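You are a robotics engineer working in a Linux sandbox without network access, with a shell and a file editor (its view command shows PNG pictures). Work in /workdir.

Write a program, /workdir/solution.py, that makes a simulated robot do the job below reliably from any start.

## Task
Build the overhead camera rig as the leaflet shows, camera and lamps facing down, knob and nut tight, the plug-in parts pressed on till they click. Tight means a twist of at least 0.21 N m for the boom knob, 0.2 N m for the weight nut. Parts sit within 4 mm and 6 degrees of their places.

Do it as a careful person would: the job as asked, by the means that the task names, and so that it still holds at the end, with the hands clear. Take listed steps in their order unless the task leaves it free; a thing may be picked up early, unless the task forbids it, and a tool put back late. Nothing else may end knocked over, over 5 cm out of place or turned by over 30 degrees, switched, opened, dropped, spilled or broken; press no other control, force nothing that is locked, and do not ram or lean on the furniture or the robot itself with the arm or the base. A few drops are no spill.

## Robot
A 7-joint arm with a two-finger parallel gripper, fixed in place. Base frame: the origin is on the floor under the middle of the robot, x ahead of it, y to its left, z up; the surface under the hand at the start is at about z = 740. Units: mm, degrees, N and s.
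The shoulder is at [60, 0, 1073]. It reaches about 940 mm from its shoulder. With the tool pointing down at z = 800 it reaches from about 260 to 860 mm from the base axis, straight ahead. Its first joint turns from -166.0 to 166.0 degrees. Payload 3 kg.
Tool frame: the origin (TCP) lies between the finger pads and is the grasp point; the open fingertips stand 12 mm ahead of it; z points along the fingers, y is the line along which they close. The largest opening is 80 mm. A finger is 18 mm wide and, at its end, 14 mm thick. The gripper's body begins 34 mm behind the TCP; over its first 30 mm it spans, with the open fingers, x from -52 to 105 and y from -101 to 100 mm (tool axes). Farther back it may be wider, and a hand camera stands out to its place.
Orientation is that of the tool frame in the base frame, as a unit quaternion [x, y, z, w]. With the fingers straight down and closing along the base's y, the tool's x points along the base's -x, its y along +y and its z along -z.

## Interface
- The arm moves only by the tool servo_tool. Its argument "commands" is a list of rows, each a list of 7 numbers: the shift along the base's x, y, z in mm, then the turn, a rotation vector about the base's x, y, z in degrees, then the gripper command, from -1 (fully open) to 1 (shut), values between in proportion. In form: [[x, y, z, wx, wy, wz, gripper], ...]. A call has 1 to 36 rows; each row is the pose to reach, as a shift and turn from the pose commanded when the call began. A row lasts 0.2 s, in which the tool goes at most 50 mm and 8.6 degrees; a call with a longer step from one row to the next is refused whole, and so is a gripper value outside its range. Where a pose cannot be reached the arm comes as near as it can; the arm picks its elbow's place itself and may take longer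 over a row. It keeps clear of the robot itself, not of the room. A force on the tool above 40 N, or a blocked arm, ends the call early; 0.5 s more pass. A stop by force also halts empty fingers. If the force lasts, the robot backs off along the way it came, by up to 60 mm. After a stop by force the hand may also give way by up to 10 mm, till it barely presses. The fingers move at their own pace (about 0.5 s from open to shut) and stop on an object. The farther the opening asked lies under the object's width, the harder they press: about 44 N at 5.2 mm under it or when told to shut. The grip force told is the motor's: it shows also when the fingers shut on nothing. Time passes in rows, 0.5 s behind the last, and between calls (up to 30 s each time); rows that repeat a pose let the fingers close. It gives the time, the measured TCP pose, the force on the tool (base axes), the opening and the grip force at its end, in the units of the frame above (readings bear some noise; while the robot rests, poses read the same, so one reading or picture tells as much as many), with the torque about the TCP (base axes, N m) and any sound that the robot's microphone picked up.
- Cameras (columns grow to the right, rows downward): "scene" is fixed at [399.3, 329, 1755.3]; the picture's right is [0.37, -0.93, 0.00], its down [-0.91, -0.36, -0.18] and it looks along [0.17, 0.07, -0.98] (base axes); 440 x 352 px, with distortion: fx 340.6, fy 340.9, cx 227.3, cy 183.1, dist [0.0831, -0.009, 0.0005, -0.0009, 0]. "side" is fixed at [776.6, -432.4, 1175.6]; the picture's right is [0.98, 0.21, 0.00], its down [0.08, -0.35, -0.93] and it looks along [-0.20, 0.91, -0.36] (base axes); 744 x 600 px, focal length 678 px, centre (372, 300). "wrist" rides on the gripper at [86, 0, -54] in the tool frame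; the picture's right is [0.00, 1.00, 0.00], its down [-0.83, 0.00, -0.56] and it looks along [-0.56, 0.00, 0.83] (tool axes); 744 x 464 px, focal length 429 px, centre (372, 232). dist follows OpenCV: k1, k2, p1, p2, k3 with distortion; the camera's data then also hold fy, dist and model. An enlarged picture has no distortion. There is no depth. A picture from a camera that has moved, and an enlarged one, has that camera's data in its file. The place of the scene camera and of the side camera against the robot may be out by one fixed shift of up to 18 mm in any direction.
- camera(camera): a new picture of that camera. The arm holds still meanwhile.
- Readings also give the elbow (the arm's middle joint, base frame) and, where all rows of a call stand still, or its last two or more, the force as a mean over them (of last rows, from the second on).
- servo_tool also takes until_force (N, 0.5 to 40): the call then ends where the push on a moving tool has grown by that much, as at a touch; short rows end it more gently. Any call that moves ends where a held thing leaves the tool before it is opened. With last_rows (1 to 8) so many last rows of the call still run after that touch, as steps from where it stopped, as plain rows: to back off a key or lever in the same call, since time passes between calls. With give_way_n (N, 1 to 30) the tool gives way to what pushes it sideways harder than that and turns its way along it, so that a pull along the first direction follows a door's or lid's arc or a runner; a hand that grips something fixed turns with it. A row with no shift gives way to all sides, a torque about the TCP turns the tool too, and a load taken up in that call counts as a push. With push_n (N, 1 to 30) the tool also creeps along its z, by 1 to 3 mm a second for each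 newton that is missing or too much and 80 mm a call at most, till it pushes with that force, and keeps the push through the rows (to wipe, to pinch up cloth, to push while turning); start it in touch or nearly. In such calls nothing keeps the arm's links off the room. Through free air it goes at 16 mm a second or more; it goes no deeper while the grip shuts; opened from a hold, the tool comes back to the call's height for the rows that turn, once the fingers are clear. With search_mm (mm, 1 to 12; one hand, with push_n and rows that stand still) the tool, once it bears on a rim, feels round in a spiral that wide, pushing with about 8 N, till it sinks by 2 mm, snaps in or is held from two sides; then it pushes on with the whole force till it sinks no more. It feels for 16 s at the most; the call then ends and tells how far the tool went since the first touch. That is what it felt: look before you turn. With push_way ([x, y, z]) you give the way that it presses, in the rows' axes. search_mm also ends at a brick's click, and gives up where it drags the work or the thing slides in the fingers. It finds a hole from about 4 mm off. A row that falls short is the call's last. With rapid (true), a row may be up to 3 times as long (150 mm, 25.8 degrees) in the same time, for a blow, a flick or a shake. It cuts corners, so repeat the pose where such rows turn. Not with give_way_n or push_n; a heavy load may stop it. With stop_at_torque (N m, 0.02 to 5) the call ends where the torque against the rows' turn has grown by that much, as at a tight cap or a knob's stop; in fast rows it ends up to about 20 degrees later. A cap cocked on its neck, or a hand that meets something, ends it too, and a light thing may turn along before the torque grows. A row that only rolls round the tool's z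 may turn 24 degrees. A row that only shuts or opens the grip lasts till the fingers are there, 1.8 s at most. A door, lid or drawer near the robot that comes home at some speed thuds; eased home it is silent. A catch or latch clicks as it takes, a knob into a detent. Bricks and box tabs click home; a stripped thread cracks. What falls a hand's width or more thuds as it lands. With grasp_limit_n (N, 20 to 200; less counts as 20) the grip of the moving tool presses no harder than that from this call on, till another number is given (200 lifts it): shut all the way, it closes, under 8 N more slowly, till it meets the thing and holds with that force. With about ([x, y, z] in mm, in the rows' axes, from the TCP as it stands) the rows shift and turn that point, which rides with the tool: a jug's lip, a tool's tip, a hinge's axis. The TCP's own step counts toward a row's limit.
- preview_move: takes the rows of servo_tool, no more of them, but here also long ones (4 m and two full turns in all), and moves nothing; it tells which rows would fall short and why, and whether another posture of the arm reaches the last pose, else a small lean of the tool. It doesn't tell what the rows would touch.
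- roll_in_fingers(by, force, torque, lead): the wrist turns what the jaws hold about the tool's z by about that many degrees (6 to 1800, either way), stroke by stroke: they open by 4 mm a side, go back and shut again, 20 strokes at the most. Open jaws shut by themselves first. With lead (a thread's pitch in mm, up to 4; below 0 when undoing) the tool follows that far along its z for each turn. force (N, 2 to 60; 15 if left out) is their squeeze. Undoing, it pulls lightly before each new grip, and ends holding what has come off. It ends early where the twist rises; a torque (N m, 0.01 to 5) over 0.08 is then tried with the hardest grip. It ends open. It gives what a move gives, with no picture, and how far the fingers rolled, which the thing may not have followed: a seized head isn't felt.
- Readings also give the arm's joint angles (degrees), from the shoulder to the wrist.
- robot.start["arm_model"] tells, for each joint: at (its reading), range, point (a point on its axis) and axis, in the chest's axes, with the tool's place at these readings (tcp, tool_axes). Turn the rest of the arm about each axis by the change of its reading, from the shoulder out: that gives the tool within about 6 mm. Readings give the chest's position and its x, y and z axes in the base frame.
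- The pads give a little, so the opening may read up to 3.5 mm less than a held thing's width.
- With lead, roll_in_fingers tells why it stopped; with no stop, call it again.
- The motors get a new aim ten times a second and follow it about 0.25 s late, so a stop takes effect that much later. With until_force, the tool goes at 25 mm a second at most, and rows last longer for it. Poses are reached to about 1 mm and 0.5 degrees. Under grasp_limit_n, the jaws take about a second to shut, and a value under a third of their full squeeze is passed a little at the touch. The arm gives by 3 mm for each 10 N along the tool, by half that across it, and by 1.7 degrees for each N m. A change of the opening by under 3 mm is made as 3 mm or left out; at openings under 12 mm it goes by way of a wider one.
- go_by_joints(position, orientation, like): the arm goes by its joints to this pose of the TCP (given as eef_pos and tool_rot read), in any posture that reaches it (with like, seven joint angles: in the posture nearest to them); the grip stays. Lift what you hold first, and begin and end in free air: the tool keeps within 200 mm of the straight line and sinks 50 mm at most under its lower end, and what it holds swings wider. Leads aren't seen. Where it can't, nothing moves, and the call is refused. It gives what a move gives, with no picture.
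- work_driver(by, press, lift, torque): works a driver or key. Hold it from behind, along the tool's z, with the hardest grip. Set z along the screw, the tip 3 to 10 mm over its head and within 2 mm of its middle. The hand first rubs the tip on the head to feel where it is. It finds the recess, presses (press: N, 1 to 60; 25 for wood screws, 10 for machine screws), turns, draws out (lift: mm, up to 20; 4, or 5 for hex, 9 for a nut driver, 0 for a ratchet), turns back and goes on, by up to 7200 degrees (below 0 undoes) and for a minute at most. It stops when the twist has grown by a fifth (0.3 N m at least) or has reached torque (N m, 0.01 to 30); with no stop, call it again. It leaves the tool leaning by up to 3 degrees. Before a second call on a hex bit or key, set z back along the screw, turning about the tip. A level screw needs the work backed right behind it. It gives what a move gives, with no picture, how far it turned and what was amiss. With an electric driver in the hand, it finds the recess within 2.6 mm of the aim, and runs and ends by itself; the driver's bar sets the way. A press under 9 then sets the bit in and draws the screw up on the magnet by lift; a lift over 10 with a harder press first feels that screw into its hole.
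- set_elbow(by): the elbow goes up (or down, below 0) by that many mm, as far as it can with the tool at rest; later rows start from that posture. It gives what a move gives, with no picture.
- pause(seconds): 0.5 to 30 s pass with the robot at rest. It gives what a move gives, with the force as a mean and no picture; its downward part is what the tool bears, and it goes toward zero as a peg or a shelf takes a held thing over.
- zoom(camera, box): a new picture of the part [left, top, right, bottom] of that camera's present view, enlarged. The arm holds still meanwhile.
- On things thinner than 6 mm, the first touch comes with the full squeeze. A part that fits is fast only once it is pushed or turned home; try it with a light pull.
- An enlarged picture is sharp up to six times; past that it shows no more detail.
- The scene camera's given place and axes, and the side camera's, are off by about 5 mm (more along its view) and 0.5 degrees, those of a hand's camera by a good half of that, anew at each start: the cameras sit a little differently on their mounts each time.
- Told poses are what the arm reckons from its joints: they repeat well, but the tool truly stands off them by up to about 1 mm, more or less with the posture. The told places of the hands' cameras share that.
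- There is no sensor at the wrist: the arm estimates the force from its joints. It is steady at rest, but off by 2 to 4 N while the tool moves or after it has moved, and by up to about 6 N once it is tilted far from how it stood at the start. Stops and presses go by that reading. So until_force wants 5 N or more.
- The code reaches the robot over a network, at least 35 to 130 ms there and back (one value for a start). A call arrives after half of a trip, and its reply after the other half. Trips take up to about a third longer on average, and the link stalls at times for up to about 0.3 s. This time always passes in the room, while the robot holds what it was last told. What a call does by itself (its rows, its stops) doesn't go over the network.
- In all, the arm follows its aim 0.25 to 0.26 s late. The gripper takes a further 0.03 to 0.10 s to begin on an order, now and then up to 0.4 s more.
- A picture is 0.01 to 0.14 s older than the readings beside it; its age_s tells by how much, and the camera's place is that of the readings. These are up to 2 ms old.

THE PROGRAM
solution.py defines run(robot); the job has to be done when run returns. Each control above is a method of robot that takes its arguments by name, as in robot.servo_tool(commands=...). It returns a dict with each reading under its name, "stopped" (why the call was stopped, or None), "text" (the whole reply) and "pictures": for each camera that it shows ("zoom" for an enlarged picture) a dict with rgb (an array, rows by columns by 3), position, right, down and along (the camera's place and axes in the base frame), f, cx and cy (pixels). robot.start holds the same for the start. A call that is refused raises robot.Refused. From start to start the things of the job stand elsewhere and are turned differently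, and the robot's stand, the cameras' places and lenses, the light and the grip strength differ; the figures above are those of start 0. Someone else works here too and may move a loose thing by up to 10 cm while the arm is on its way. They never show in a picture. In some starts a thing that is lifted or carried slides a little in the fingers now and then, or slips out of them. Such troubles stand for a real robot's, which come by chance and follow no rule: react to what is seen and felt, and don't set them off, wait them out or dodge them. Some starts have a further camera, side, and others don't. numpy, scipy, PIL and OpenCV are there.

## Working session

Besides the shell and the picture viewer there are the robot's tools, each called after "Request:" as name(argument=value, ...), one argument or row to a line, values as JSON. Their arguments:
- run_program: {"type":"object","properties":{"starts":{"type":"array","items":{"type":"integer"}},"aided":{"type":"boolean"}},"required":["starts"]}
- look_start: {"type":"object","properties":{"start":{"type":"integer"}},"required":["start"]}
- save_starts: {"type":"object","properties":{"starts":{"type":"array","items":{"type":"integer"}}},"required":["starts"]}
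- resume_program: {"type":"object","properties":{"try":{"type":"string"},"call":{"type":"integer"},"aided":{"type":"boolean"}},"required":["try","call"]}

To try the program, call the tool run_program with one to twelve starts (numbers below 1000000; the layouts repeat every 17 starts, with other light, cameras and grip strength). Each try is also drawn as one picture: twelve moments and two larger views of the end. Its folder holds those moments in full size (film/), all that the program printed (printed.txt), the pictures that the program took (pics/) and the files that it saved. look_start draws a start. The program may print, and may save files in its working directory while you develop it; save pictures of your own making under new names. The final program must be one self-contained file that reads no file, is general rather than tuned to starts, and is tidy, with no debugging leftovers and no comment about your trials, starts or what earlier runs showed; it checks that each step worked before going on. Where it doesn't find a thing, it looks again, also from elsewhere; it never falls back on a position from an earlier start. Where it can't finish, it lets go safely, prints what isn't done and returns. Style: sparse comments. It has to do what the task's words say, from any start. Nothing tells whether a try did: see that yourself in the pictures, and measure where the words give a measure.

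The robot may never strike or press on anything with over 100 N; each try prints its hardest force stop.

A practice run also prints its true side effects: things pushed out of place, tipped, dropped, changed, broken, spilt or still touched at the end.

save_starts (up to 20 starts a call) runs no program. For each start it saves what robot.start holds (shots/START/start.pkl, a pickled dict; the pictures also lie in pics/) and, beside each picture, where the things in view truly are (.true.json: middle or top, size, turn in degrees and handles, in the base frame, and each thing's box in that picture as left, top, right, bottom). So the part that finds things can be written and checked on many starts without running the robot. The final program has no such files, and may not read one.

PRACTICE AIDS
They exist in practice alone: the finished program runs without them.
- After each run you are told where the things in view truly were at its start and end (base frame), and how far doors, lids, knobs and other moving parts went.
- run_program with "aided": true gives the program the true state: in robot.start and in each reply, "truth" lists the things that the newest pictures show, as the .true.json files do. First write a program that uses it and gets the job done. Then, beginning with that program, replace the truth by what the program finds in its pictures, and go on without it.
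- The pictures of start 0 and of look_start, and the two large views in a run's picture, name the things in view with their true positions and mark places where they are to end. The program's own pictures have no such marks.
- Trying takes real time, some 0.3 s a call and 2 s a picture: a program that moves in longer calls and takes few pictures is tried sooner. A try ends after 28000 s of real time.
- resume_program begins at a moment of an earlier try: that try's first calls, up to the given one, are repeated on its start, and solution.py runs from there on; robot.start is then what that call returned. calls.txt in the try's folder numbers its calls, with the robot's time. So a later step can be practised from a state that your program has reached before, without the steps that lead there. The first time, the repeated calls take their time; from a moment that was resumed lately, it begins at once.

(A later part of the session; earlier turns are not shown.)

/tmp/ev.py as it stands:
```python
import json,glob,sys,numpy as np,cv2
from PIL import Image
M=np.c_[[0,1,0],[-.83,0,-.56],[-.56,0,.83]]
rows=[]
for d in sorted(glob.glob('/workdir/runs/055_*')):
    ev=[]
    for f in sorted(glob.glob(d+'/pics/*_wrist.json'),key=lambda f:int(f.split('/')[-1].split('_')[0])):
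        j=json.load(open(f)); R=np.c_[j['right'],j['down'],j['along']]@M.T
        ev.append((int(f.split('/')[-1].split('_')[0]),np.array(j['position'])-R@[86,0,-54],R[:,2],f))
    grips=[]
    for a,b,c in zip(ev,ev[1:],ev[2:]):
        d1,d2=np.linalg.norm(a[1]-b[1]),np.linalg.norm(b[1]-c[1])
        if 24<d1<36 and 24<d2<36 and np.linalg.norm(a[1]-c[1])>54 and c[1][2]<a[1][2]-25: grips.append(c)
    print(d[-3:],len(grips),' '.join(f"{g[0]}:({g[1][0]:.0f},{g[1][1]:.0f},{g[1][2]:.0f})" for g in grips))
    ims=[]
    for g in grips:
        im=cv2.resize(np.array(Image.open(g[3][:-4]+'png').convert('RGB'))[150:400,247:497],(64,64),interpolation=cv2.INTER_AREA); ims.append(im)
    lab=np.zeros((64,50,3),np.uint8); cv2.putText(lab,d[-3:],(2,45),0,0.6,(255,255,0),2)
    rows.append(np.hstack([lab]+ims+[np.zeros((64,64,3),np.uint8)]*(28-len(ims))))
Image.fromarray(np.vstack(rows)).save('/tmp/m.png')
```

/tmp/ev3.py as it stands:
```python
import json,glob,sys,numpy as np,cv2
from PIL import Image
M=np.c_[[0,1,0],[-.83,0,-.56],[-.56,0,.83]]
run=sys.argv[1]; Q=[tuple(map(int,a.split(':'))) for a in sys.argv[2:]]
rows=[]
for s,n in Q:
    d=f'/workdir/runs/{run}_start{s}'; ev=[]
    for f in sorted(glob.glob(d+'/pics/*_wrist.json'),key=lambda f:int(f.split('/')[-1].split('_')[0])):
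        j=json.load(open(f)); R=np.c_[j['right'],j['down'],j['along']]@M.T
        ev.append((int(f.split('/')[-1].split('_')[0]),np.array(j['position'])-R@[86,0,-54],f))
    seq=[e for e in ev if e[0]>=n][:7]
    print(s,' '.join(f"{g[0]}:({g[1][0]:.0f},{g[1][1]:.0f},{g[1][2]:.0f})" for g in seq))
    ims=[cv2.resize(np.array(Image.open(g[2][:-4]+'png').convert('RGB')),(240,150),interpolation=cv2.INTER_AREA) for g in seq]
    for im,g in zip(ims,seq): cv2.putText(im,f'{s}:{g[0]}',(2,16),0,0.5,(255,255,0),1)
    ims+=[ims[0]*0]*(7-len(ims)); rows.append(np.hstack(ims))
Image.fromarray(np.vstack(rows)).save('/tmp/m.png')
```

Request:
run_program(
  starts=[240,241,242,243,244,245,246,247,248,249,250,251],
)

```text
start 240: the program ran to its end; ended at 1453 s after 745 calls; force stops 0; side effects: none; picture: runs/055_start240/film.png
truly, at the start (base frame, mm): rig base middle [638.0, -125.0, 761.0], turned -90.0 degrees; boom arm middle [758.0, -252.0, 768.0], turned -90.0 degrees; counterweight middle [622.0, -336.0, 745.0], turned 76.0 degrees; counterweight middle [702.0, -3.0, 745.0], turned 15.0 degrees; counterweight middle [783.0, 28.0, 745.0], turned -11.0 degrees; small camera middle [410.0, -385.0, 761.0], turned -18.0 degrees; puck lamp middle [605.0, -11.0, 755.0], turned 35.0 degrees; puck lamp middle [537.0, 163.0, 755.0], turned 64.0 degrees; thick pole middle [532.0, -73.0, 753.0], turned 83.0 degrees; thin pole middle [868.0, 106.0, 796.0], turned -92.0 degrees; boom knob middle [677.0, 110.0, 749.0], turned -116.0 degrees; weight nut middle [545.0, 57.0, 748.0], turned 34.0 degrees; camera battery middle [804.0, -81.0, 749.0], turned 124.0 degrees; plug-in microphone middle [561.0, -270.0, 750.0], turned 14.0 degrees; foam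 windshield middle [514.0, -409.0, 755.0], turned 153.0 degrees
truly, at the end (base frame, mm): rig base middle [638.0, -124.0, 761.0], turned -89.0 degrees; boom arm middle [680.0, -124.0, 953.0], turned 1.0 degrees; counterweight middle [568.0, -125.0, 964.0], turned 157.0 degrees; counterweight middle [568.0, -125.0, 944.0], turned -120.0 degrees; counterweight middle [568.0, -126.0, 954.0], turned 108.0 degrees; small camera middle [772.0, -123.0, 938.0], turned 1.0 degrees; puck lamp middle [772.0, -62.0, 938.0], turned -160.0 degrees; puck lamp middle [773.0, -185.0, 938.0], turned 35.0 degrees; thick pole middle [638.0, -124.0, 813.0], turned -89.0 degrees; thin pole middle [638.0, -124.0, 902.0], turned 91.0 degrees; boom knob middle [638.0, -124.0, 954.0], turned 169.0 degrees; weight nut middle [568.0, -125.0, 978.0], turned 35.0 degrees; camera battery middle [772.0, -123.0, 965.0], turned -179.0 degrees; plug-in microphone middle [700.0, -124.0, 963.0], turned -99.0 degrees; foam windshield middle [700.0, -124.0, 984.0], turned -176.0 degrees
The rig is built.

start 241: the program ran to its end; ended at 1387 s after 699 calls; force stops 0; side effects: none; picture: runs/055_start241/film.png
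truly, at the start (base frame, mm): rig base middle [626.0, -246.0, 761.0], turned -91.0 degrees; boom arm middle [769.0, -401.0, 768.0], turned -95.0 degrees; counterweight middle [603.0, -93.0, 745.0], turned 91.0 degrees; counterweight middle [735.0, -71.0, 745.0], turned 127.0 degrees; counterweight middle [571.0, 20.0, 745.0], turned -162.0 degrees; small camera middle [519.0, -104.0, 761.0], turned -7.0 degrees; puck lamp middle [622.0, 99.0, 755.0], turned 118.0 degrees; puck lamp middle [691.0, 48.0, 755.0], turned 97.0 degrees; thick pole middle [760.0, -161.0, 753.0], turned 177.0 degrees; thin pole middle [804.0, 0.0, 796.0], turned -124.0 degrees; boom knob middle [513.0, -483.0, 749.0], turned 175.0 degrees; weight nut middle [590.0, -37.0, 748.0], turned -160.0 degrees; camera battery middle [585.0, -389.0, 749.0], turned 13.0 degrees; plug-in microphone middle [453.0, -289.0, 750.0], turned -168.0 degrees; foam windshield middle [605.0, -532.0, 755.0], turned 61.0 degrees
truly, at the end (base frame, mm): rig base middle [626.0, -246.0, 761.0], turned -91.0 degrees; boom arm middle [584.0, -246.0, 953.0], turned 178.0 degrees; counterweight middle [696.0, -249.0, 944.0], turned -106.0 degrees; counterweight middle [696.0, -249.0, 954.0], turned -159.0 degrees; counterweight middle [696.0, -249.0, 964.0], turned 165.0 degrees; small camera middle [490.0, -242.0, 938.0], turned -2.0 degrees; puck lamp middle [492.0, -181.0, 938.0], turned -94.0 degrees; puck lamp middle [490.0, -304.0, 938.0], turned -10.0 degrees; thick pole middle [626.0, -246.0, 813.0], turned -92.0 degrees; thin pole middle [626.0, -246.0, 902.0], turned -92.0 degrees; boom knob middle [626.0, -246.0, 954.0], turned -7.0 degrees; weight nut middle [696.0, -249.0, 978.0], turned -37.0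 degrees; camera battery middle [490.0, -242.0, 965.0], turned -2.0 degrees; plug-in microphone middle [564.0, -245.0, 963.0], turned -26.0 degrees; foam windshield middle [564.0, -245.0, 984.0], turned -1.0 degrees
The rig is built.

start 242: the program ran to its end; ended at 1541 s after 787 calls; force stops 0; side effects: none; picture: runs/055_start242/film.png
truly, at the start (base frame, mm): rig base middle [626.0, -127.0, 761.0], turned -91.0 degrees; boom arm middle [766.0, -260.0, 768.0], turned -91.0 degrees; counterweight middle [462.0, -72.0, 745.0], turned 123.0 degrees; counterweight middle [454.0, 23.0, 745.0], turned -17.0 degrees; counterweight middle [610.0, 7.0, 745.0], turned -135.0 degrees; small camera middle [670.0, -476.0, 761.0], turned 96.0 degrees; puck lamp middle [536.0, 62.0, 755.0], turned -100.0 degrees; puck lamp middle [699.0, 125.0, 755.0], turned -5.0 degrees; thick pole middle [414.0, 126.0, 753.0], turned -44.0 degrees; thin pole middle [619.0, 130.0, 796.0], turned -63.0 degrees; boom knob middle [493.0, -142.0, 749.0], turned 93.0 degrees; weight nut middle [777.0, -49.0, 748.0], turned -4.0 degrees; camera battery middle [589.0, -246.0, 749.0], turned 80.0 degrees; plug-in microphone middle [559.0, -392.0, 750.0], turned 135.0 degrees; foam windshield middle [834.0, -425.0, 755.0], turned -26.0 degrees
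truly, at the end (base frame, mm): rig base middle [627.0, -127.0, 761.0], turned -91.0 degrees; boom arm middle [585.0, -127.0, 953.0], turned 179.0 degrees; counterweight middle [697.0, -129.0, 954.0], turned -76.0 degrees; counterweight middle [697.0, -129.0, 964.0], turned -107.0 degrees; counterweight middle [696.0, -129.0, 944.0], turned -91.0 degrees; small camera middle [491.0, -125.0, 938.0], turned -2.0 degrees; puck lamp middle [491.0, -186.0, 938.0], turned -129.0 degrees; puck lamp middle [493.0, -62.0, 938.0], turned -111.0 degrees; thick pole middle [627.0, -127.0, 813.0], turned -1.0 degrees; thin pole middle [626.0, -127.0, 902.0], turned 89.0 degrees; boom knob middle [626.0, -127.0, 954.0], turned -121.0 degrees; weight nut middle [697.0, -129.0, 978.0], turned -136.0 degrees; camera battery middle [491.0, -125.0, 965.0], turned 178.0 degrees; plug-in microphone middle [565.0, -126.0, 963.0], turned -91.0 degrees; foam windshield middle [565.0, -126.0, 984.0], turned 162.0 degrees
The rig is built.

start 243: the program ran to its end; ended at 1947 s after 1036 calls; force stops 0; side effects: none; picture: runs/055_start243/film.png
truly, at the start (base frame, mm): rig base middle [765.0, -23.0, 761.0], turned -68.0 degrees; boom arm middle [755.0, -262.0, 768.0], turned -90.0 degrees; counterweight middle [618.0, 19.0, 745.0], turned -132.0 degrees; counterweight middle [364.0, 44.0, 745.0], turned 17.0 degrees; counterweight middle [553.0, 98.0, 745.0], turned 92.0 degrees; small camera middle [584.0, -72.0, 761.0], turned 129.0 degrees; puck lamp middle [712.0, 179.0, 755.0], turned -27.0 degrees; puck lamp middle [835.0, 138.0, 755.0], turned -173.0 degrees; thick pole middle [530.0, 219.0, 753.0], turned -163.0 degrees; thin pole middle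 [705.0, 117.0, 796.0], turned -69.0 degrees; boom knob middle [541.0, -234.0, 749.0], turned 119.0 degrees; weight nut middle [640.0, 108.0, 748.0], turned 91.0 degrees; camera battery middle [516.0, -374.0, 749.0], turned -178.0 degrees; plug-in microphone middle [460.0, -83.0, 750.0], turned 51.0 degrees; foam windshield middle [662.0, -491.0, 755.0], turned -147.0 degrees
truly, at the end (base frame, mm): rig base middle [765.0, -23.0, 761.0], turned -68.0 degrees; boom arm middle [780.0, -62.0, 953.0], turned -69.0 degrees; counterweight middle [740.0, 43.0, 944.0], turned -51.0 degrees; counterweight middle [740.0, 43.0, 964.0], turned 31.0 degrees; counterweight middle [740.0, 43.0, 954.0], turned 47.0 degrees; small camera middle [812.0, -149.0, 938.0], turned -70.0 degrees; puck lamp middle [754.0, -171.0, 938.0], turned -6.0 degrees; puck lamp middle [870.0, -127.0, 938.0], turned -110.0 degrees; thick pole middle [765.0, -23.0, 813.0], turned -69.0 degrees; thin pole middle [765.0, -23.0, 902.0], turned -69.0 degrees; boom knob middle [765.0, -23.0, 954.0], turned 174.0 degrees; weight nut middle [740.0, 43.0, 978.0], turned 104.0 degrees; camera battery middle [812.0, -149.0, 965.0], turned 110.0 degrees; plug-in microphone middle [787.0, -81.0, 963.0], turned 140.0 degrees; foam windshield middle [787.0, -81.0, 984.0], turned 53.0 degrees
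The rig is built.

start 244: the program ran to its end; ended at 1403 s after 740 calls; force stops 0; side effects: none; picture: runs/055_start244/film.png
truly, at the start (base frame, mm): rig base middle [638.0, -175.0, 761.0], turned -90.0 degrees; boom arm middle [777.0, -326.0, 768.0], turned -88.0 degrees; counterweight middle [762.0, 13.0, 745.0], turned -77.0 degrees; counterweight middle [464.0, 142.0, 745.0], turned -161.0 degrees; counterweight middle [687.0, 68.0, 745.0], turned -158.0 degrees; small camera middle [656.0, -13.0, 761.0], turned -43.0 degrees; puck lamp middle [470.0, -17.0, 755.0], turned -12.0 degrees; puck lamp middle [582.0, 42.0, 755.0], turned 4.0 degrees; thick pole middle [400.0, -126.0, 753.0], turned -3.0 degrees; thin pole middle [744.0, 103.0, 796.0], turned -78.0 degrees; boom knob middle [634.0, -462.0, 749.0], turned 46.0 degrees; weight nut middle [539.0, -120.0, 748.0], turned 143.0 degrees; camera battery middle [454.0, -258.0, 749.0], turned -169.0 degrees; plug-in microphone middle [538.0, -392.0, 750.0], turned 128.0 degrees; foam windshield middle [650.0, -552.0, 755.0], turned 5.0 degrees
truly, at the end (base frame, mm): rig base middle [637.0, -176.0, 761.0], turned -90.0 degrees; boom arm middle [679.0, -177.0, 953.0], turned -1.0 degrees; counterweight middle [567.0, -176.0, 944.0], turned -50.0 degrees; counterweight middle [568.0, -175.0, 964.0], turned 48.0 degrees; counterweight middle [568.0, -175.0, 954.0], turned -97.0 degrees; small camera middle [772.0, -177.0, 938.0], turned -1.0 degrees; puck lamp middle [771.0, -240.0, 938.0], turned 142.0 degrees; puck lamp middle [774.0, -115.0, 938.0], turned -27.0 degrees; thick pole middle [637.0, -176.0, 813.0], turned -90.0 degrees; thin pole middle [637.0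, -176.0, 902.0], turned -1.0 degrees; boom knob middle [638.0, -176.0, 954.0], turned 75.0 degrees; weight nut middle [567.0, -175.0, 978.0], turned -74.0 degrees; camera battery middle [772.0, -177.0, 965.0], turned 179.0 degrees; plug-in microphone middle [699.0, -177.0, 963.0], turned -96.0 degrees; foam windshield middle [699.0, -177.0, 984.0], turned 56.0 degrees
The rig is built.

start 245: the program ran to its end; ended at 1491 s after 772 calls; force stops 0; side effects: none; picture: runs/055_start245/film.png
truly, at the start (base frame, mm): rig base middle [588.0, 286.0, 761.0], turned 51.0 degrees; boom arm middle [810.0, 354.0, 768.0], turned -47.0 degrees; counterweight middle [418.0, 192.0, 745.0], turned 39.0 degrees; counterweight middle [483.0, 384.0, 745.0], turned 114.0 degrees; counterweight middle [671.0, 472.0, 745.0], turned 4.0 degrees; small camera middle [845.0, 37.0, 761.0], turned -11.0 degrees; puck lamp middle [417.0, 558.0, 755.0], turned -48.0 degrees; puck lamp middle [394.0, 490.0, 755.0], turned -163.0 degrees; thick pole middle [583.0, 539.0, 753.0], turned -164.0 degrees; thin pole middle [474.0, 587.0, 796.0], turned -76.0 degrees; boom knob middle [926.0, 167.0, 749.0], turned 86.0 degrees; weight nut middle [324.0, 358.0, 748.0], turned -71.0 degrees; camera battery middle [800.0, 162.0, 749.0], turned -172.0 degrees; plug-in microphone middle [607.0, 111.0, 750.0], turned -90.0 degrees; foam windshield middle [647.0, 194.0, 755.0], turned -68.0 degrees
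truly, at the end (base frame, mm): rig base middle [588.0, 286.0, 761.0], turned 51.0 degrees; boom arm middle [561.0, 254.0, 953.0], turned -130.0 degrees; counterweight middle [633.0, 340.0, 954.0], turned -152.0 degrees; counterweight middle [632.0, 340.0, 944.0], turned -151.0 degrees; counterweight middle [633.0, 340.0, 964.0], turned 68.0 degrees; small camera middle [502.0, 182.0, 938.0], turned 51.0 degrees; puck lamp middle [454.0, 221.0, 938.0], turned 93.0 degrees; puck lamp middle [550.0, 142.0, 938.0], turned -158.0 degrees; thick pole middle [588.0, 286.0, 813.0], turned -39.0 degrees; thin pole middle [588.0, 286.0, 902.0], turned -129.0 degrees; boom knob middle [588.0, 286.0, 954.0], turned -116.0 degrees; weight nut middle [632.0, 340.0, 978.0], turned 0.0 degrees; camera battery middle [502.0, 182.0, 965.0], turned -129.0 degrees; plug-in microphone middle [548.0, 238.0, 963.0], turned 20.0 degrees; foam windshield middle [548.0, 238.0, 984.0], turned -49.0 degrees
The rig is built.

start 246: the program ran to its end; ended at 1836 s after 956 calls; force stops 0; side effects: none; picture: runs/055_start246/film.png
truly, at the start (base frame, mm): rig base middle [292.0, -610.0, 761.0], turned -135.0 degrees; boom arm middle [297.0, -801.0, 768.0], turned -134.0 degrees; counterweight middle [415.0, -490.0, 745.0], turned -156.0 degrees; counterweight middle [503.0, -648.0, 745.0], turned -9.0 degrees; counterweight middle [250.0, -417.0, 745.0], turned -41.0 degrees; small camera middle [90.0, -652.0, 761.0], turned 148.0 degrees; puck lamp middle [531.0, -424.0, 755.0], turned 161.0 degrees; puck lamp middle [524.0, -556.0, 755.0], turned 19.0 degrees; thick pole middle [473.0, -703.0, 753.0], turned -152.0 degrees; thin pole middle [593.0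, -469.0, 796.0], turned -105.0 degrees; boom knob middle [149.0, -715.0, 749.0], turned -127.0 degrees; weight nut middle [632.0, -576.0, 748.0], turned -29.0 degrees; camera battery middle [92.0, -780.0, 749.0], turned -145.0 degrees; plug-in microphone middle [219.0, -686.0, 750.0], turned -28.0 degrees; foam windshield middle [-9.0, -753.0, 755.0], turned 117.0 degrees
truly, at the end (base frame, mm): rig base middle [288.0, -606.0, 761.0], turned -138.0 degrees; boom arm middle [317.0, -637.0, 953.0], turned -48.0 degrees; counterweight middle [242.0, -554.0, 944.0], turned -174.0 degrees; counterweight middle [242.0, -554.0, 964.0], turned -72.0 degrees; counterweight middle [242.0, -553.0, 954.0], turned 109.0 degrees; small camera middle [378.0, -705.0, 938.0], turned 132.0 degrees; puck lamp middle [332.0, -747.0, 938.0], turned -78.0 degrees; puck lamp middle [425.0, -664.0, 938.0], turned -165.0 degrees; thick pole middle [288.0, -606.0, 813.0], turned 42.0 degrees; thin pole middle [288.0, -606.0, 902.0], turned -48.0 degrees; boom knob middle [288.0, -606.0, 954.0], turned -26.0 degrees; weight nut middle [242.0, -553.0, 978.0], turned 16.0 degrees; camera battery middle [379.0, -705.0, 965.0], turned -48.0 degrees; plug-in microphone middle [330.0, -651.0, 963.0], turned 41.0 degrees; foam windshield middle [330.0, -651.0, 984.0], turned -6.0 degrees
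The rig is built.

start 247: the program ran to its end; ended at 1600 s after 849 calls; force stops 0; side effects: none; picture: runs/055_start247/film.png
truly, at the start (base frame, mm): rig base middle [861.0, -19.0, 761.0], turned 91.0 degrees; boom arm middle [848.0, -234.0, 768.0], turned -86.0 degrees; counterweight middle [649.0, 11.0, 745.0], turned -132.0 degrees; counterweight middle [672.0, -106.0, 745.0], turned -178.0 degrees; counterweight middle [541.0, 93.0, 745.0], turned -21.0 degrees; small camera middle [626.0, -204.0, 761.0], turned -98.0 degrees; puck lamp middle [655.0, 144.0, 755.0], turned 130.0 degrees; puck lamp middle [521.0, -187.0, 755.0], turned 13.0 degrees; thick pole middle [747.0, 133.0, 753.0], turned -93.0 degrees; thin pole middle [810.0, 82.0, 796.0], turned -100.0 degrees; boom knob middle [626.0, -442.0, 749.0], turned -34.0 degrees; weight nut middle [871.0, 147.0, 748.0], turned -90.0 degrees; camera battery middle [558.0, -320.0, 749.0], turned -78.0 degrees; plug-in microphone middle [738.0, -508.0, 750.0], turned 92.0 degrees; foam windshield middle [683.0, -305.0, 755.0], turned 43.0 degrees
truly, at the end (base frame, mm): rig base middle [454.0, -380.0, 761.0], turned -166.0 degrees; boom arm middle [463.0, -421.0, 953.0], turned -77.0 degrees; counterweight middle [438.0, -312.0, 954.0], turned -164.0 degrees; counterweight middle [438.0, -312.0, 944.0], turned -93.0 degrees; counterweight middle [438.0, -312.0, 964.0], turned 156.0 degrees; small camera middle [483.0, -511.0, 938.0], turned 103.0 degrees; puck lamp middle [424.0, -525.0, 938.0], turned 83.0 degrees; puck lamp middle [545.0, -498.0, 938.0], turned 132.0 degrees; thick pole middle [454.0, -380.0, 813.0], turned -77.0 degrees; thin pole middle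 [454.0, -380.0, 902.0], turned -167.0 degrees; boom knob middle [454.0, -380.0, 954.0], turned -17.0 degrees; weight nut middle [438.0, -312.0, 978.0], turned -27.0 degrees; camera battery middle [483.0, -511.0, 965.0], turned 103.0 degrees; plug-in microphone middle [468.0, -440.0, 963.0], turned -172.0 degrees; foam windshield middle [468.0, -440.0, 984.0], turned 10.0 degrees
The rig is built.

start 248: the program ran to its end; ended at 1551 s after 815 calls; force stops 0; side effects: none; picture: runs/055_start248/film.png
truly, at the start (base frame, mm): rig base middle [648.0, -225.0, 761.0], turned -93.0 degrees; boom arm middle [612.0, -396.0, 768.0], turned 178.0 degrees; counterweight middle [635.0, 35.0, 745.0], turned 35.0 degrees; counterweight middle [618.0, -49.0, 745.0], turned 162.0 degrees; counterweight middle [829.0, -366.0, 745.0], turned 8.0 degrees; small camera middle [532.0, -101.0, 761.0], turned -4.0 degrees; puck lamp middle [778.0, 64.0, 755.0], turned 2.0 degrees; puck lamp middle [790.0, -139.0, 755.0], turned -42.0 degrees; thick pole middle [719.0, -61.0, 753.0], turned 171.0 degrees; thin pole middle [833.0, -19.0, 796.0], turned -67.0 degrees; boom knob middle [700.0, -568.0, 749.0], turned 141.0 degrees; weight nut middle [540.0, -5.0, 748.0], turned 138.0 degrees; camera battery middle [517.0, -165.0, 749.0], turned 37.0 degrees; plug-in microphone middle [775.0, -443.0, 750.0], turned 45.0 degrees; foam windshield middle [567.0, -522.0, 755.0], turned -4.0 degrees
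truly, at the end (base frame, mm): rig base middle [706.0, -257.0, 761.0], turned -91.0 degrees; boom arm middle [705.0, -299.0, 953.0], turned -91.0 degrees; counterweight middle [708.0, -188.0, 954.0], turned -32.0 degrees; counterweight middle [708.0, -187.0, 944.0], turned -159.0 degrees; counterweight middle [708.0, -188.0, 964.0], turned -24.0 degrees; small camera middle [702.0, -392.0, 938.0], turned -92.0 degrees; puck lamp middle [640.0, -391.0, 938.0], turned 1.0 degrees; puck lamp middle [765.0, -394.0, 938.0], turned 17.0 degrees; thick pole middle [706.0, -257.0, 813.0], turned -91.0 degrees; thin pole middle [706.0, -257.0, 902.0], turned -1.0 degrees; boom knob middle [706.0, -257.0, 954.0], turned 146.0 degrees; weight nut middle [708.0, -187.0, 978.0], turned -96.0 degrees; camera battery middle [702.0, -392.0, 965.0], turned -92.0 degrees; plug-in microphone middle [705.0, -319.0, 963.0], turned -165.0 degrees; foam windshield middle [705.0, -319.0, 984.0], turned 145.0 degrees
The rig is built.

start 249: the program ran to its end; ended at 1506 s after 766 calls; force stops 0; side effects: none; picture: runs/055_start249/film.png
truly, at the start (base frame, mm): rig base middle [608.0, -197.0, 761.0], turned -87.0 degrees; boom arm middle [758.0, -302.0, 768.0], turned -90.0 degrees; counterweight middle [477.0, -319.0, 745.0], turned 139.0 degrees; counterweight middle [556.0, -38.0, 745.0], turned -2.0 degrees; counterweight middle [469.0, -147.0, 745.0], turned -127.0 degrees; small camera middle [697.0, -33.0, 761.0], turned 178.0 degrees; puck lamp middle [789.0, 32.0, 755.0], turned -71.0 degrees; puck lamp middle [404.0, -58.0, 755.0], turned 105.0 degrees; thick pole middle [632.0, 49.0, 753.0], turned 145.0 degrees; thin pole middle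 [760.0, 138.0, 796.0], turned -125.0 degrees; boom knob middle [609.0, -366.0, 749.0], turned 52.0 degrees; weight nut middle [675.0, 156.0, 748.0], turned -27.0 degrees; camera battery middle [684.0, -534.0, 749.0], turned -13.0 degrees; plug-in microphone middle [620.0, -474.0, 750.0], turned -87.0 degrees; foam windshield middle [568.0, -483.0, 755.0], turned -95.0 degrees; corn cob round middle [596.0, -627.0, 759.0], turned -90.0 degrees
truly, at the end (base frame, mm): rig base middle [605.0, -198.0, 761.0], turned -87.0 degrees; boom arm middle [647.0, -196.0, 953.0], turned 2.0 degrees; counterweight middle [535.0, -200.0, 954.0], turned 154.0 degrees; counterweight middle [535.0, -200.0, 964.0], turned -42.0 degrees; counterweight middle [535.0, -201.0, 944.0], turned 68.0 degrees; small camera middle [740.0, -192.0, 938.0], turned 2.0 degrees; puck lamp middle [742.0, -253.0, 938.0], turned -143.0 degrees; puck lamp middle [737.0, -130.0, 938.0], turned 47.0 degrees; thick pole middle [605.0, -198.0, 813.0], turned -87.0 degrees; thin pole middle [605.0, -198.0, 902.0], turned -177.0 degrees; boom knob middle [605.0, -198.0, 954.0], turned 136.0 degrees; weight nut middle [535.0, -200.0, 978.0], turned 39.0 degrees; camera battery middle [740.0, -192.0, 965.0], turned 2.0 degrees; plug-in microphone middle [667.0, -195.0, 963.0], turned -74.0 degrees; foam windshield middle [667.0, -195.0, 984.0], turned 88.0 degrees
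The rig is built.

start 250: the program ran to its end; ended at 1489 s after 753 calls; force stops 0; side effects: none; picture: runs/055_start250/film.png
truly, at the start (base frame, mm): rig base middle [545.0, 402.0, 761.0], turned -42.0 degrees; boom arm middle [717.0, 449.0, 768.0], turned -48.0 degrees; counterweight middle [397.0, 354.0, 745.0], turned 98.0 degrees; counterweight middle [485.0, 235.0, 745.0], turned 22.0 degrees; counterweight middle [589.0, 249.0, 745.0], turned 17.0 degrees; small camera middle [726.0, 123.0, 761.0], turned 164.0 degrees; puck lamp middle [377.0, 611.0, 755.0], turned -160.0 degrees; puck lamp middle [433.0, 792.0, 755.0], turned -70.0 degrees; thick pole middle [522.0, 666.0, 753.0], turned 46.0 degrees; thin pole middle [369.0, 693.0, 796.0], turned -35.0 degrees; boom knob middle [614.0, 603.0, 749.0], turned 98.0 degrees; weight nut middle [650.0, 279.0, 748.0], turned -79.0 degrees; camera battery middle [498.0, 548.0, 749.0], turned 134.0 degrees; plug-in microphone middle [396.0, 194.0, 750.0], turned 13.0 degrees; foam windshield middle [629.0, 202.0, 755.0], turned 176.0 degrees
truly, at the end (base frame, mm): rig base middle [544.0, 402.0, 761.0], turned -40.0 degrees; boom arm middle [571.0, 434.0, 953.0], turned 50.0 degrees; counterweight middle [498.0, 349.0, 944.0], turned -90.0 degrees; counterweight middle [498.0, 349.0, 964.0], turned -35.0 degrees; counterweight middle [499.0, 349.0, 954.0], turned -9.0 degrees; small camera middle [630.0, 505.0, 938.0], turned -130.0 degrees; puck lamp middle [584.0, 545.0, 938.0], turned -5.0 degrees; puck lamp middle [678.0, 465.0, 938.0], turned -5.0 degrees; thick pole middle [544.0, 402.0, 813.0], turned -40.0 degrees; thin pole middle [544.0, 402.0, 902.0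], turned 50.0 degrees; boom knob middle [544.0, 402.0, 954.0], turned -24.0 degrees; weight nut middle [498.0, 349.0, 978.0], turned -74.0 degrees; camera battery middle [630.0, 505.0, 965.0], turned -130.0 degrees; plug-in microphone middle [584.0, 450.0, 963.0], turned -39.0 degrees; foam windshield middle [584.0, 450.0, 984.0], turned 1.0 degrees
The rig is built.

start 251: the program ran to its end; ended at 1398 s after 722 calls; force stops 0; side effects: none; picture: runs/055_start251/film.png
truly, at the start (base frame, mm): rig base middle [638.0, -225.0, 761.0], turned -90.0 degrees; boom arm middle [758.0, -352.0, 768.0], turned -90.0 degrees; counterweight middle [757.0, -169.0, 745.0], turned -93.0 degrees; counterweight middle [819.0, 18.0, 745.0], turned -26.0 degrees; counterweight middle [451.0, 68.0, 745.0], turned -114.0 degrees; small camera middle [465.0, -254.0, 761.0], turned 164.0 degrees; puck lamp middle [690.0, -87.0, 755.0], turned -112.0 degrees; puck lamp middle [433.0, -174.0, 755.0], turned -28.0 degrees; thick pole middle [675.0, 41.0, 753.0], turned 135.0 degrees; thin pole middle [756.0, 44.0, 796.0], turned -92.0 degrees; boom knob middle [561.0, -356.0, 749.0], turned 12.0 degrees; weight nut middle [594.0, -94.0, 748.0], turned 121.0 degrees; camera battery middle [544.0, -93.0, 749.0], turned 101.0 degrees; plug-in microphone middle [703.0, -593.0, 750.0], turned 135.0 degrees; foam windshield middle [491.0, -179.0, 755.0], turned 172.0 degrees
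truly, at the end (base frame, mm): rig base middle [638.0, -225.0, 761.0], turned -90.0 degrees; boom arm middle [680.0, -225.0, 953.0], turned 0.0 degrees; counterweight middle [568.0, -225.0, 944.0], turned -175.0 degrees; counterweight middle [568.0, -225.0, 954.0], turned -41.0 degrees; counterweight middle [568.0, -225.0, 964.0], turned -26.0 degrees; small camera middle [773.0, -225.0, 938.0], turned 180.0 degrees; puck lamp middle [773.0, -164.0, 938.0], turned -143.0 degrees; puck lamp middle [773.0, -287.0, 938.0], turned -58.0 degrees; thick pole middle [638.0, -225.0, 813.0], turned -90.0 degrees; thin pole middle [638.0, -225.0, 902.0], turned 180.0 degrees; boom knob middle [638.0, -225.0, 954.0], turned -45.0 degrees; weight nut middle [568.0, -224.0, 978.0], turned -53.0 degrees; camera battery middle [773.0, -225.0, 965.0], turned -180.0 degrees; plug-in microphone middle [700.0, -225.0, 963.0], turned -91.0 degrees; foam windshield middle [700.0, -225.0, 984.0], turned -124.0 degrees
The rig is built.
```

```bash
cd /workdir; cmp solution.py final_v5.py && cmp solution.py runs/055_start240/solution.py && echo same; grep -n "DEV\|log(" solution.py; grep -n "open(\|^import\|^from" solution.py | grep -v "arm.open\|def open"; grep -n "#" solution.py; sed -i 's/049_/055_/' /tmp/ev.py && python3 /tmp/ev.py; for s in $(seq 240 251); do echo $s $(grep roll_in runs/055_start$s/calls.txt | awk '{print $1}'); done
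```

```text
same
225:        self.tone = cv2.GaussianBlur(np.log(self.rgb.astype(np.float32) + 25), (0, 0), 1.0)
242:        r, g, b = np.log(cv2.GaussianBlur(self.rgb.astype(np.float32), (0, 0), 0.8) + 8).transpose(2, 0, 1)
1:import contextlib
2:import copy
3:import dataclasses
4:import functools
5:import itertools
7:import cv2
8:import numpy as np
9:from numpy.linalg import inv
10:from scipy.sparse.csgraph import dijkstra
11:from scipy.spatial import cKDTree
12:from scipy.spatial.transform import Rotation
1262:# The boom's long end droops on its pole till the knob clamps it.
1342:# The share of a model's edges that the pictures must bear out.
1344:# Turn from the middle, distance and outward lean of the hand for looking over the table.
1658:# Turn and twist for each roll; past the thread's length less is asked, as the fingers slip on a tight nut.
240 16 61:(804,-82,764) 94:(534,-58,757) 144:(863,104,824) 193:(758,-211,757) 236:(677,110,760) 298:(701,-3,754) 349:(781,29,757) 394:(626,-339,754) 439:(544,55,757) 497:(411,-386,780) 538:(378,-514,761) 596:(606,-12,769) 636:(537,162,769) 687:(553,-273,755) 718:(436,-309,758) 765:(513,-410,756)
241 14 64:(743,-162,758) 117:(803,-1,824) 178:(772,-365,757) 221:(512,-485,760) 280:(604,-95,756) 324:(735,-73,757) 361:(570,20,754) 401:(590,-38,761) 460:(518,-105,781) 510:(584,-391,762) 567:(690,48,769) 617:(622,99,769) 663:(450,-291,758) 711:(605,-533,756)
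242 16 53:(494,-143,758) 87:(427,115,758) 139:(620,130,824) 188:(767,-219,757) 239:(422,-403,760) 301:(611,7,755) 347:(461,-69,758) 396:(455,23,755) 442:(779,-50,760) 504:(671,-475,782) 547:(590,-247,763) 621:(536,62,769) 675:(700,125,769) 719:(557,-390,758) 766:(828,-425,764) 802:(747,-366,757)
243 21 114:(609,184,758) 196:(391,-500,758) 247:(706,117,824) 291:(755,-220,756) 331:(543,-234,761) 391:(620,19,754) 436:(554,99,754) 470:(558,97,754) 512:(368,43,757) 555:(641,109,760) 618:(584,-71,783) 662:(518,-374,761) 713:(835,140,772) 745:(832,130,772) 793:(870,-126,957) 834:(871,-127,957) 873:(870,-126,955) 915:(870,-127,955) 963:(713,180,769) 1009:(463,-82,757) 1054:(663,-491,760)
244 16 52:(415,-128,758) 105:(743,102,824) 150:(774,-285,756) 194:(634,-463,760) 254:(761,12,754) 293:(761,16,754) 339:(686,68,754) 380:(463,142,754) 430:(538,-119,758) 464:(406,-389,761) 523:(655,-14,779) 570:(451,-258,761) 618:(581,42,770) 663:(470,-17,770) 706:(534,-389,758) 752:(649,-553,757)
245 16 89:(754,361,756) 123:(920,166,757) 159:(581,538,756) 214:(474,586,824) 264:(619,-36,756) 305:(695,41,760) 365:(483,382,754) 413:(416,192,758) 458:(669,473,757) 494:(323,357,757) 549:(844,35,783) 594:(799,160,760) 648:(397,487,769) 696:(418,557,769) 739:(606,108,757) 785:(648,194,759)
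246 22 55:(503,-648,755) 116:(446,-647,758) 155:(328,-767,758) 188:(35,-489,815) 236:(593,-470,824) 282:(-142,-610,756) 318:(-113,-625,756) 361:(148,-714,760) 424:(414,-490,754) 468:(250,-416,754) 512:(376,-370,754) 551:(631,-575,757) 580:(396,-408,761) 639:(90,-652,783) 684:(90,-780,761) 718:(142,-790,761) 766:(524,-555,769) 812:(532,-425,772) 859:(217,-690,759) 896:(131,-661,757) 924:(19,-585,758) 971:(-11,-754,756)
247 18 58:(811,82,824) 91:(859,-18,777) 130:(748,118,758) 179:(535,-62,824) 227:(845,-162,761) 287:(627,-442,761) 348:(669,-108,754) 389:(651,12,754) 437:(541,93,755) 486:(871,147,757) 511:(657,18,762) 570:(628,-203,783) 614:(559,-320,765) 673:(522,-187,770) 720:(657,144,769) 785:(754,-424,759) 813:(639,-161,758) 870:(685,-305,756)
248 17 62:(831,-367,758) 96:(774,-442,758) 129:(705,-59,758) 201:(835,-20,824) 248:(654,-398,756) 296:(696,-565,758) 326:(473,-277,760) 388:(621,-49,757) 430:(636,35,754) 473:(393,-500,757) 517:(541,-6,761) 574:(533,-102,783) 619:(519,-166,761) 676:(791,-138,772) 726:(780,64,769) 773:(374,-357,758) 826:(568,-522,760)
249 15 59:(620,57,758) 112:(761,138,824) 161:(759,-259,756) 208:(611,-365,760) 277:(471,-146,755) 371:(478,-319,755) 420:(545,13,755) 462:(676,156,761) 521:(698,-32,777) 565:(690,-535,762) 615:(407,-58,772) 662:(790,33,770) 705:(621,-465,756) 734:(446,-432,759) 779:(569,-483,756)
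250 16 59:(512,657,758) 98:(256,473,758) 148:(369,694,824) 200:(688,481,756) 244:(609,604,757) 273:(314,496,761) 333:(397,356,755) 380:(589,250,753) 422:(485,236,755) 466:(651,281,761) 529:(726,124,779) 573:(499,549,762) 624:(377,612,770) 668:(433,790,772) 714:(400,196,758) 758:(630,203,756)
251 15 57:(758,-170,754) 98:(663,51,757) 154:(756,44,824) 200:(759,-311,757) 245:(561,-357,761) 311:(449,-415,758) 355:(819,17,754) 396:(453,68,757) 441:(594,-94,757) 503:(465,-254,783) 549:(545,-94,760) 599:(690,-87,769) 645:(433,-175,769) 691:(698,-589,758) 738:(492,-180,758)
240 230 234 238 422 426 429
241 214 218 222 384 388 392
242 231 235 239 428 432 436
243 317 321 325 531 535 539 543
244 190 194 198 444 448 452
245 296 300 304 476 480 484
246 352 356 360 561 563 567
247 279 283 287 492 496 498
248 315 319 323 494 498 502
249 207 211 215 442 446 450
250 264 268 272 450 452 456
251 244 248 252 427 431 434
```

View /tmp/m.png

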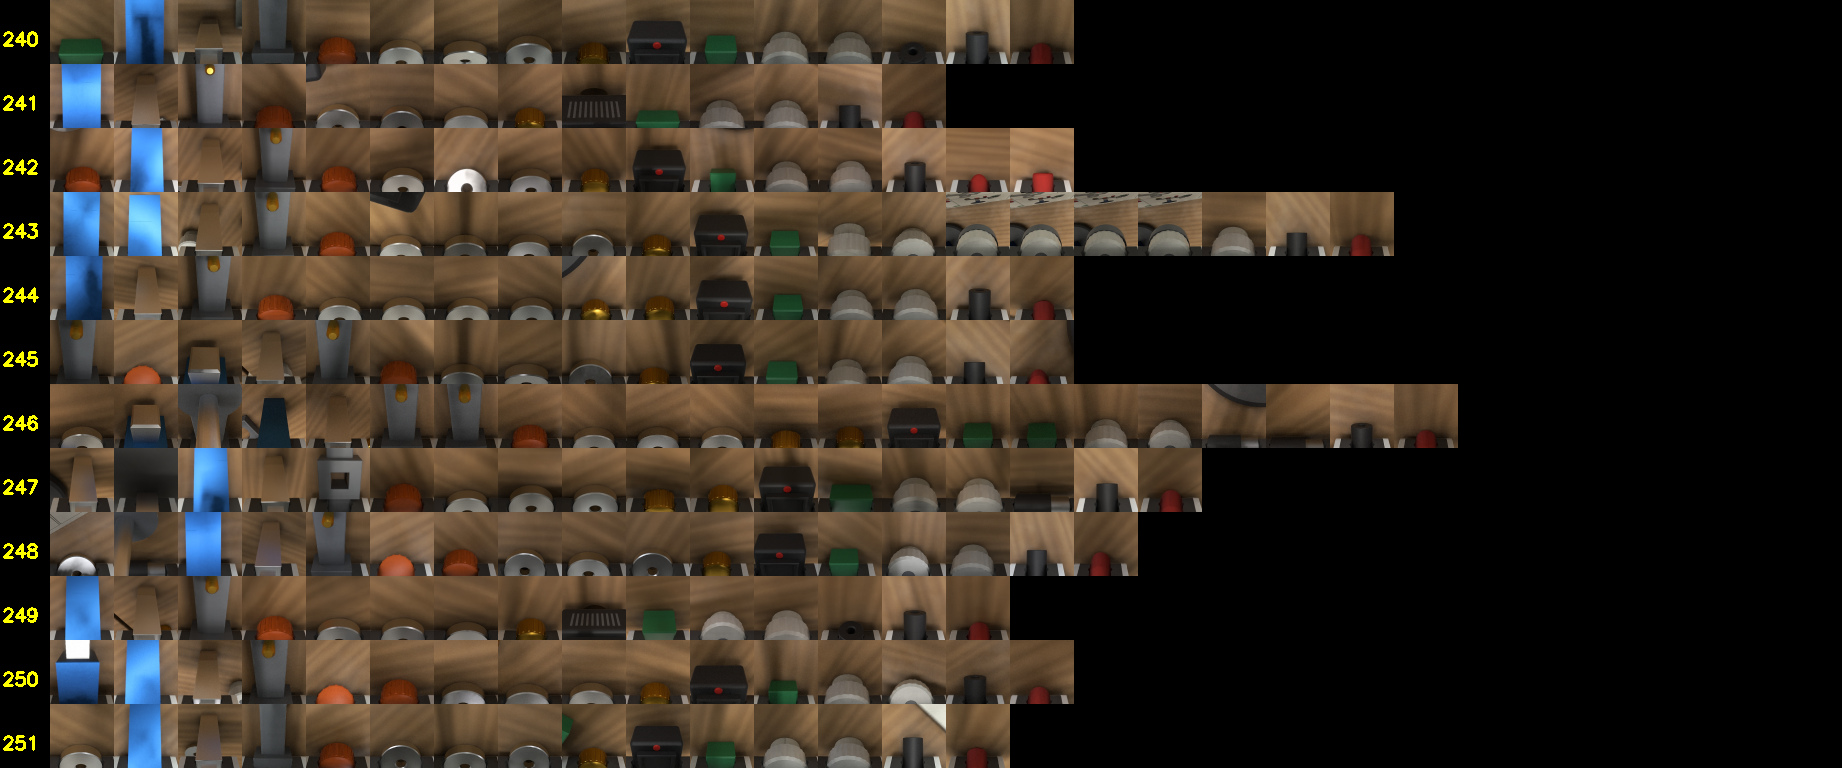

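```bash
cd /workdir && python3 /tmp/ev3.py 055 242:764 243:434 243:711 243:743 243:770 243:791 243:913 244:252 246:280 246:682 246:857
```

```text
242 766:(828,-425,764) 768:(828,-425,785) 774:(750,-249,963) 777:(691,-369,963) 780:(751,-369,814) 782:(755,-365,814) 785:(753,-361,813)
243 436:(554,99,754) 438:(553,99,774) 442:(505,155,966) 444:(562,98,979) 446:(533,24,967) 449:(561,94,807) 452:(563,97,808)
243 713:(835,140,772) 720:(784,197,966) 724:(809,67,965) 728:(790,189,915) 734:(824,143,830) 739:(829,138,801) 745:(832,130,772)
243 745:(832,130,772) 747:(832,130,792) 755:(843,-72,983) 758:(862,-175,1010) 761:(870,-126,981) 775:(855,-124,1015) 777:(859,-99,1024)
243 775:(855,-124,1015) 777:(859,-99,1024) 779:(811,-168,1024) 782:(855,-123,1014) 787:(863,-125,985) 793:(870,-126,957) 796:(870,-126,990)
243 793:(870,-126,957) 796:(870,-126,990) 798:(863,-175,1011) 801:(844,-71,985) 803:(870,-127,977) 815:(855,-124,1015) 817:(855,-124,1023)
243 915:(870,-127,955) 918:(871,-126,990) 920:(861,-176,1010) 923:(843,-72,983) 926:(870,-126,975) 939:(854,-125,1013) 941:(858,-99,1021)
244 254:(761,12,754) 256:(761,12,774) 261:(722,80,966) 263:(722,-55,966) 269:(763,15,808) 272:(688,17,901) 276:(761,20,807)
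246 282:(-142,-610,756) 284:(-141,-609,776) 288:(-13,-608,966) 290:(-84,-636,978) 293:(-138,-578,966) 297:(24,-583,964) 300:(-53,-504,964)
246 684:(90,-780,761) 686:(90,-779,781) 691:(229,-735,966) 695:(99,-751,966) 698:(140,-791,814) 700:(143,-794,815) 703:(145,-791,815)
246 859:(217,-690,759) 865:(202,-636,966) 867:(143,-686,978) 870:(74,-651,966) 872:(119,-537,974) 875:(103,-651,857) 884:(133,-651,815)
```

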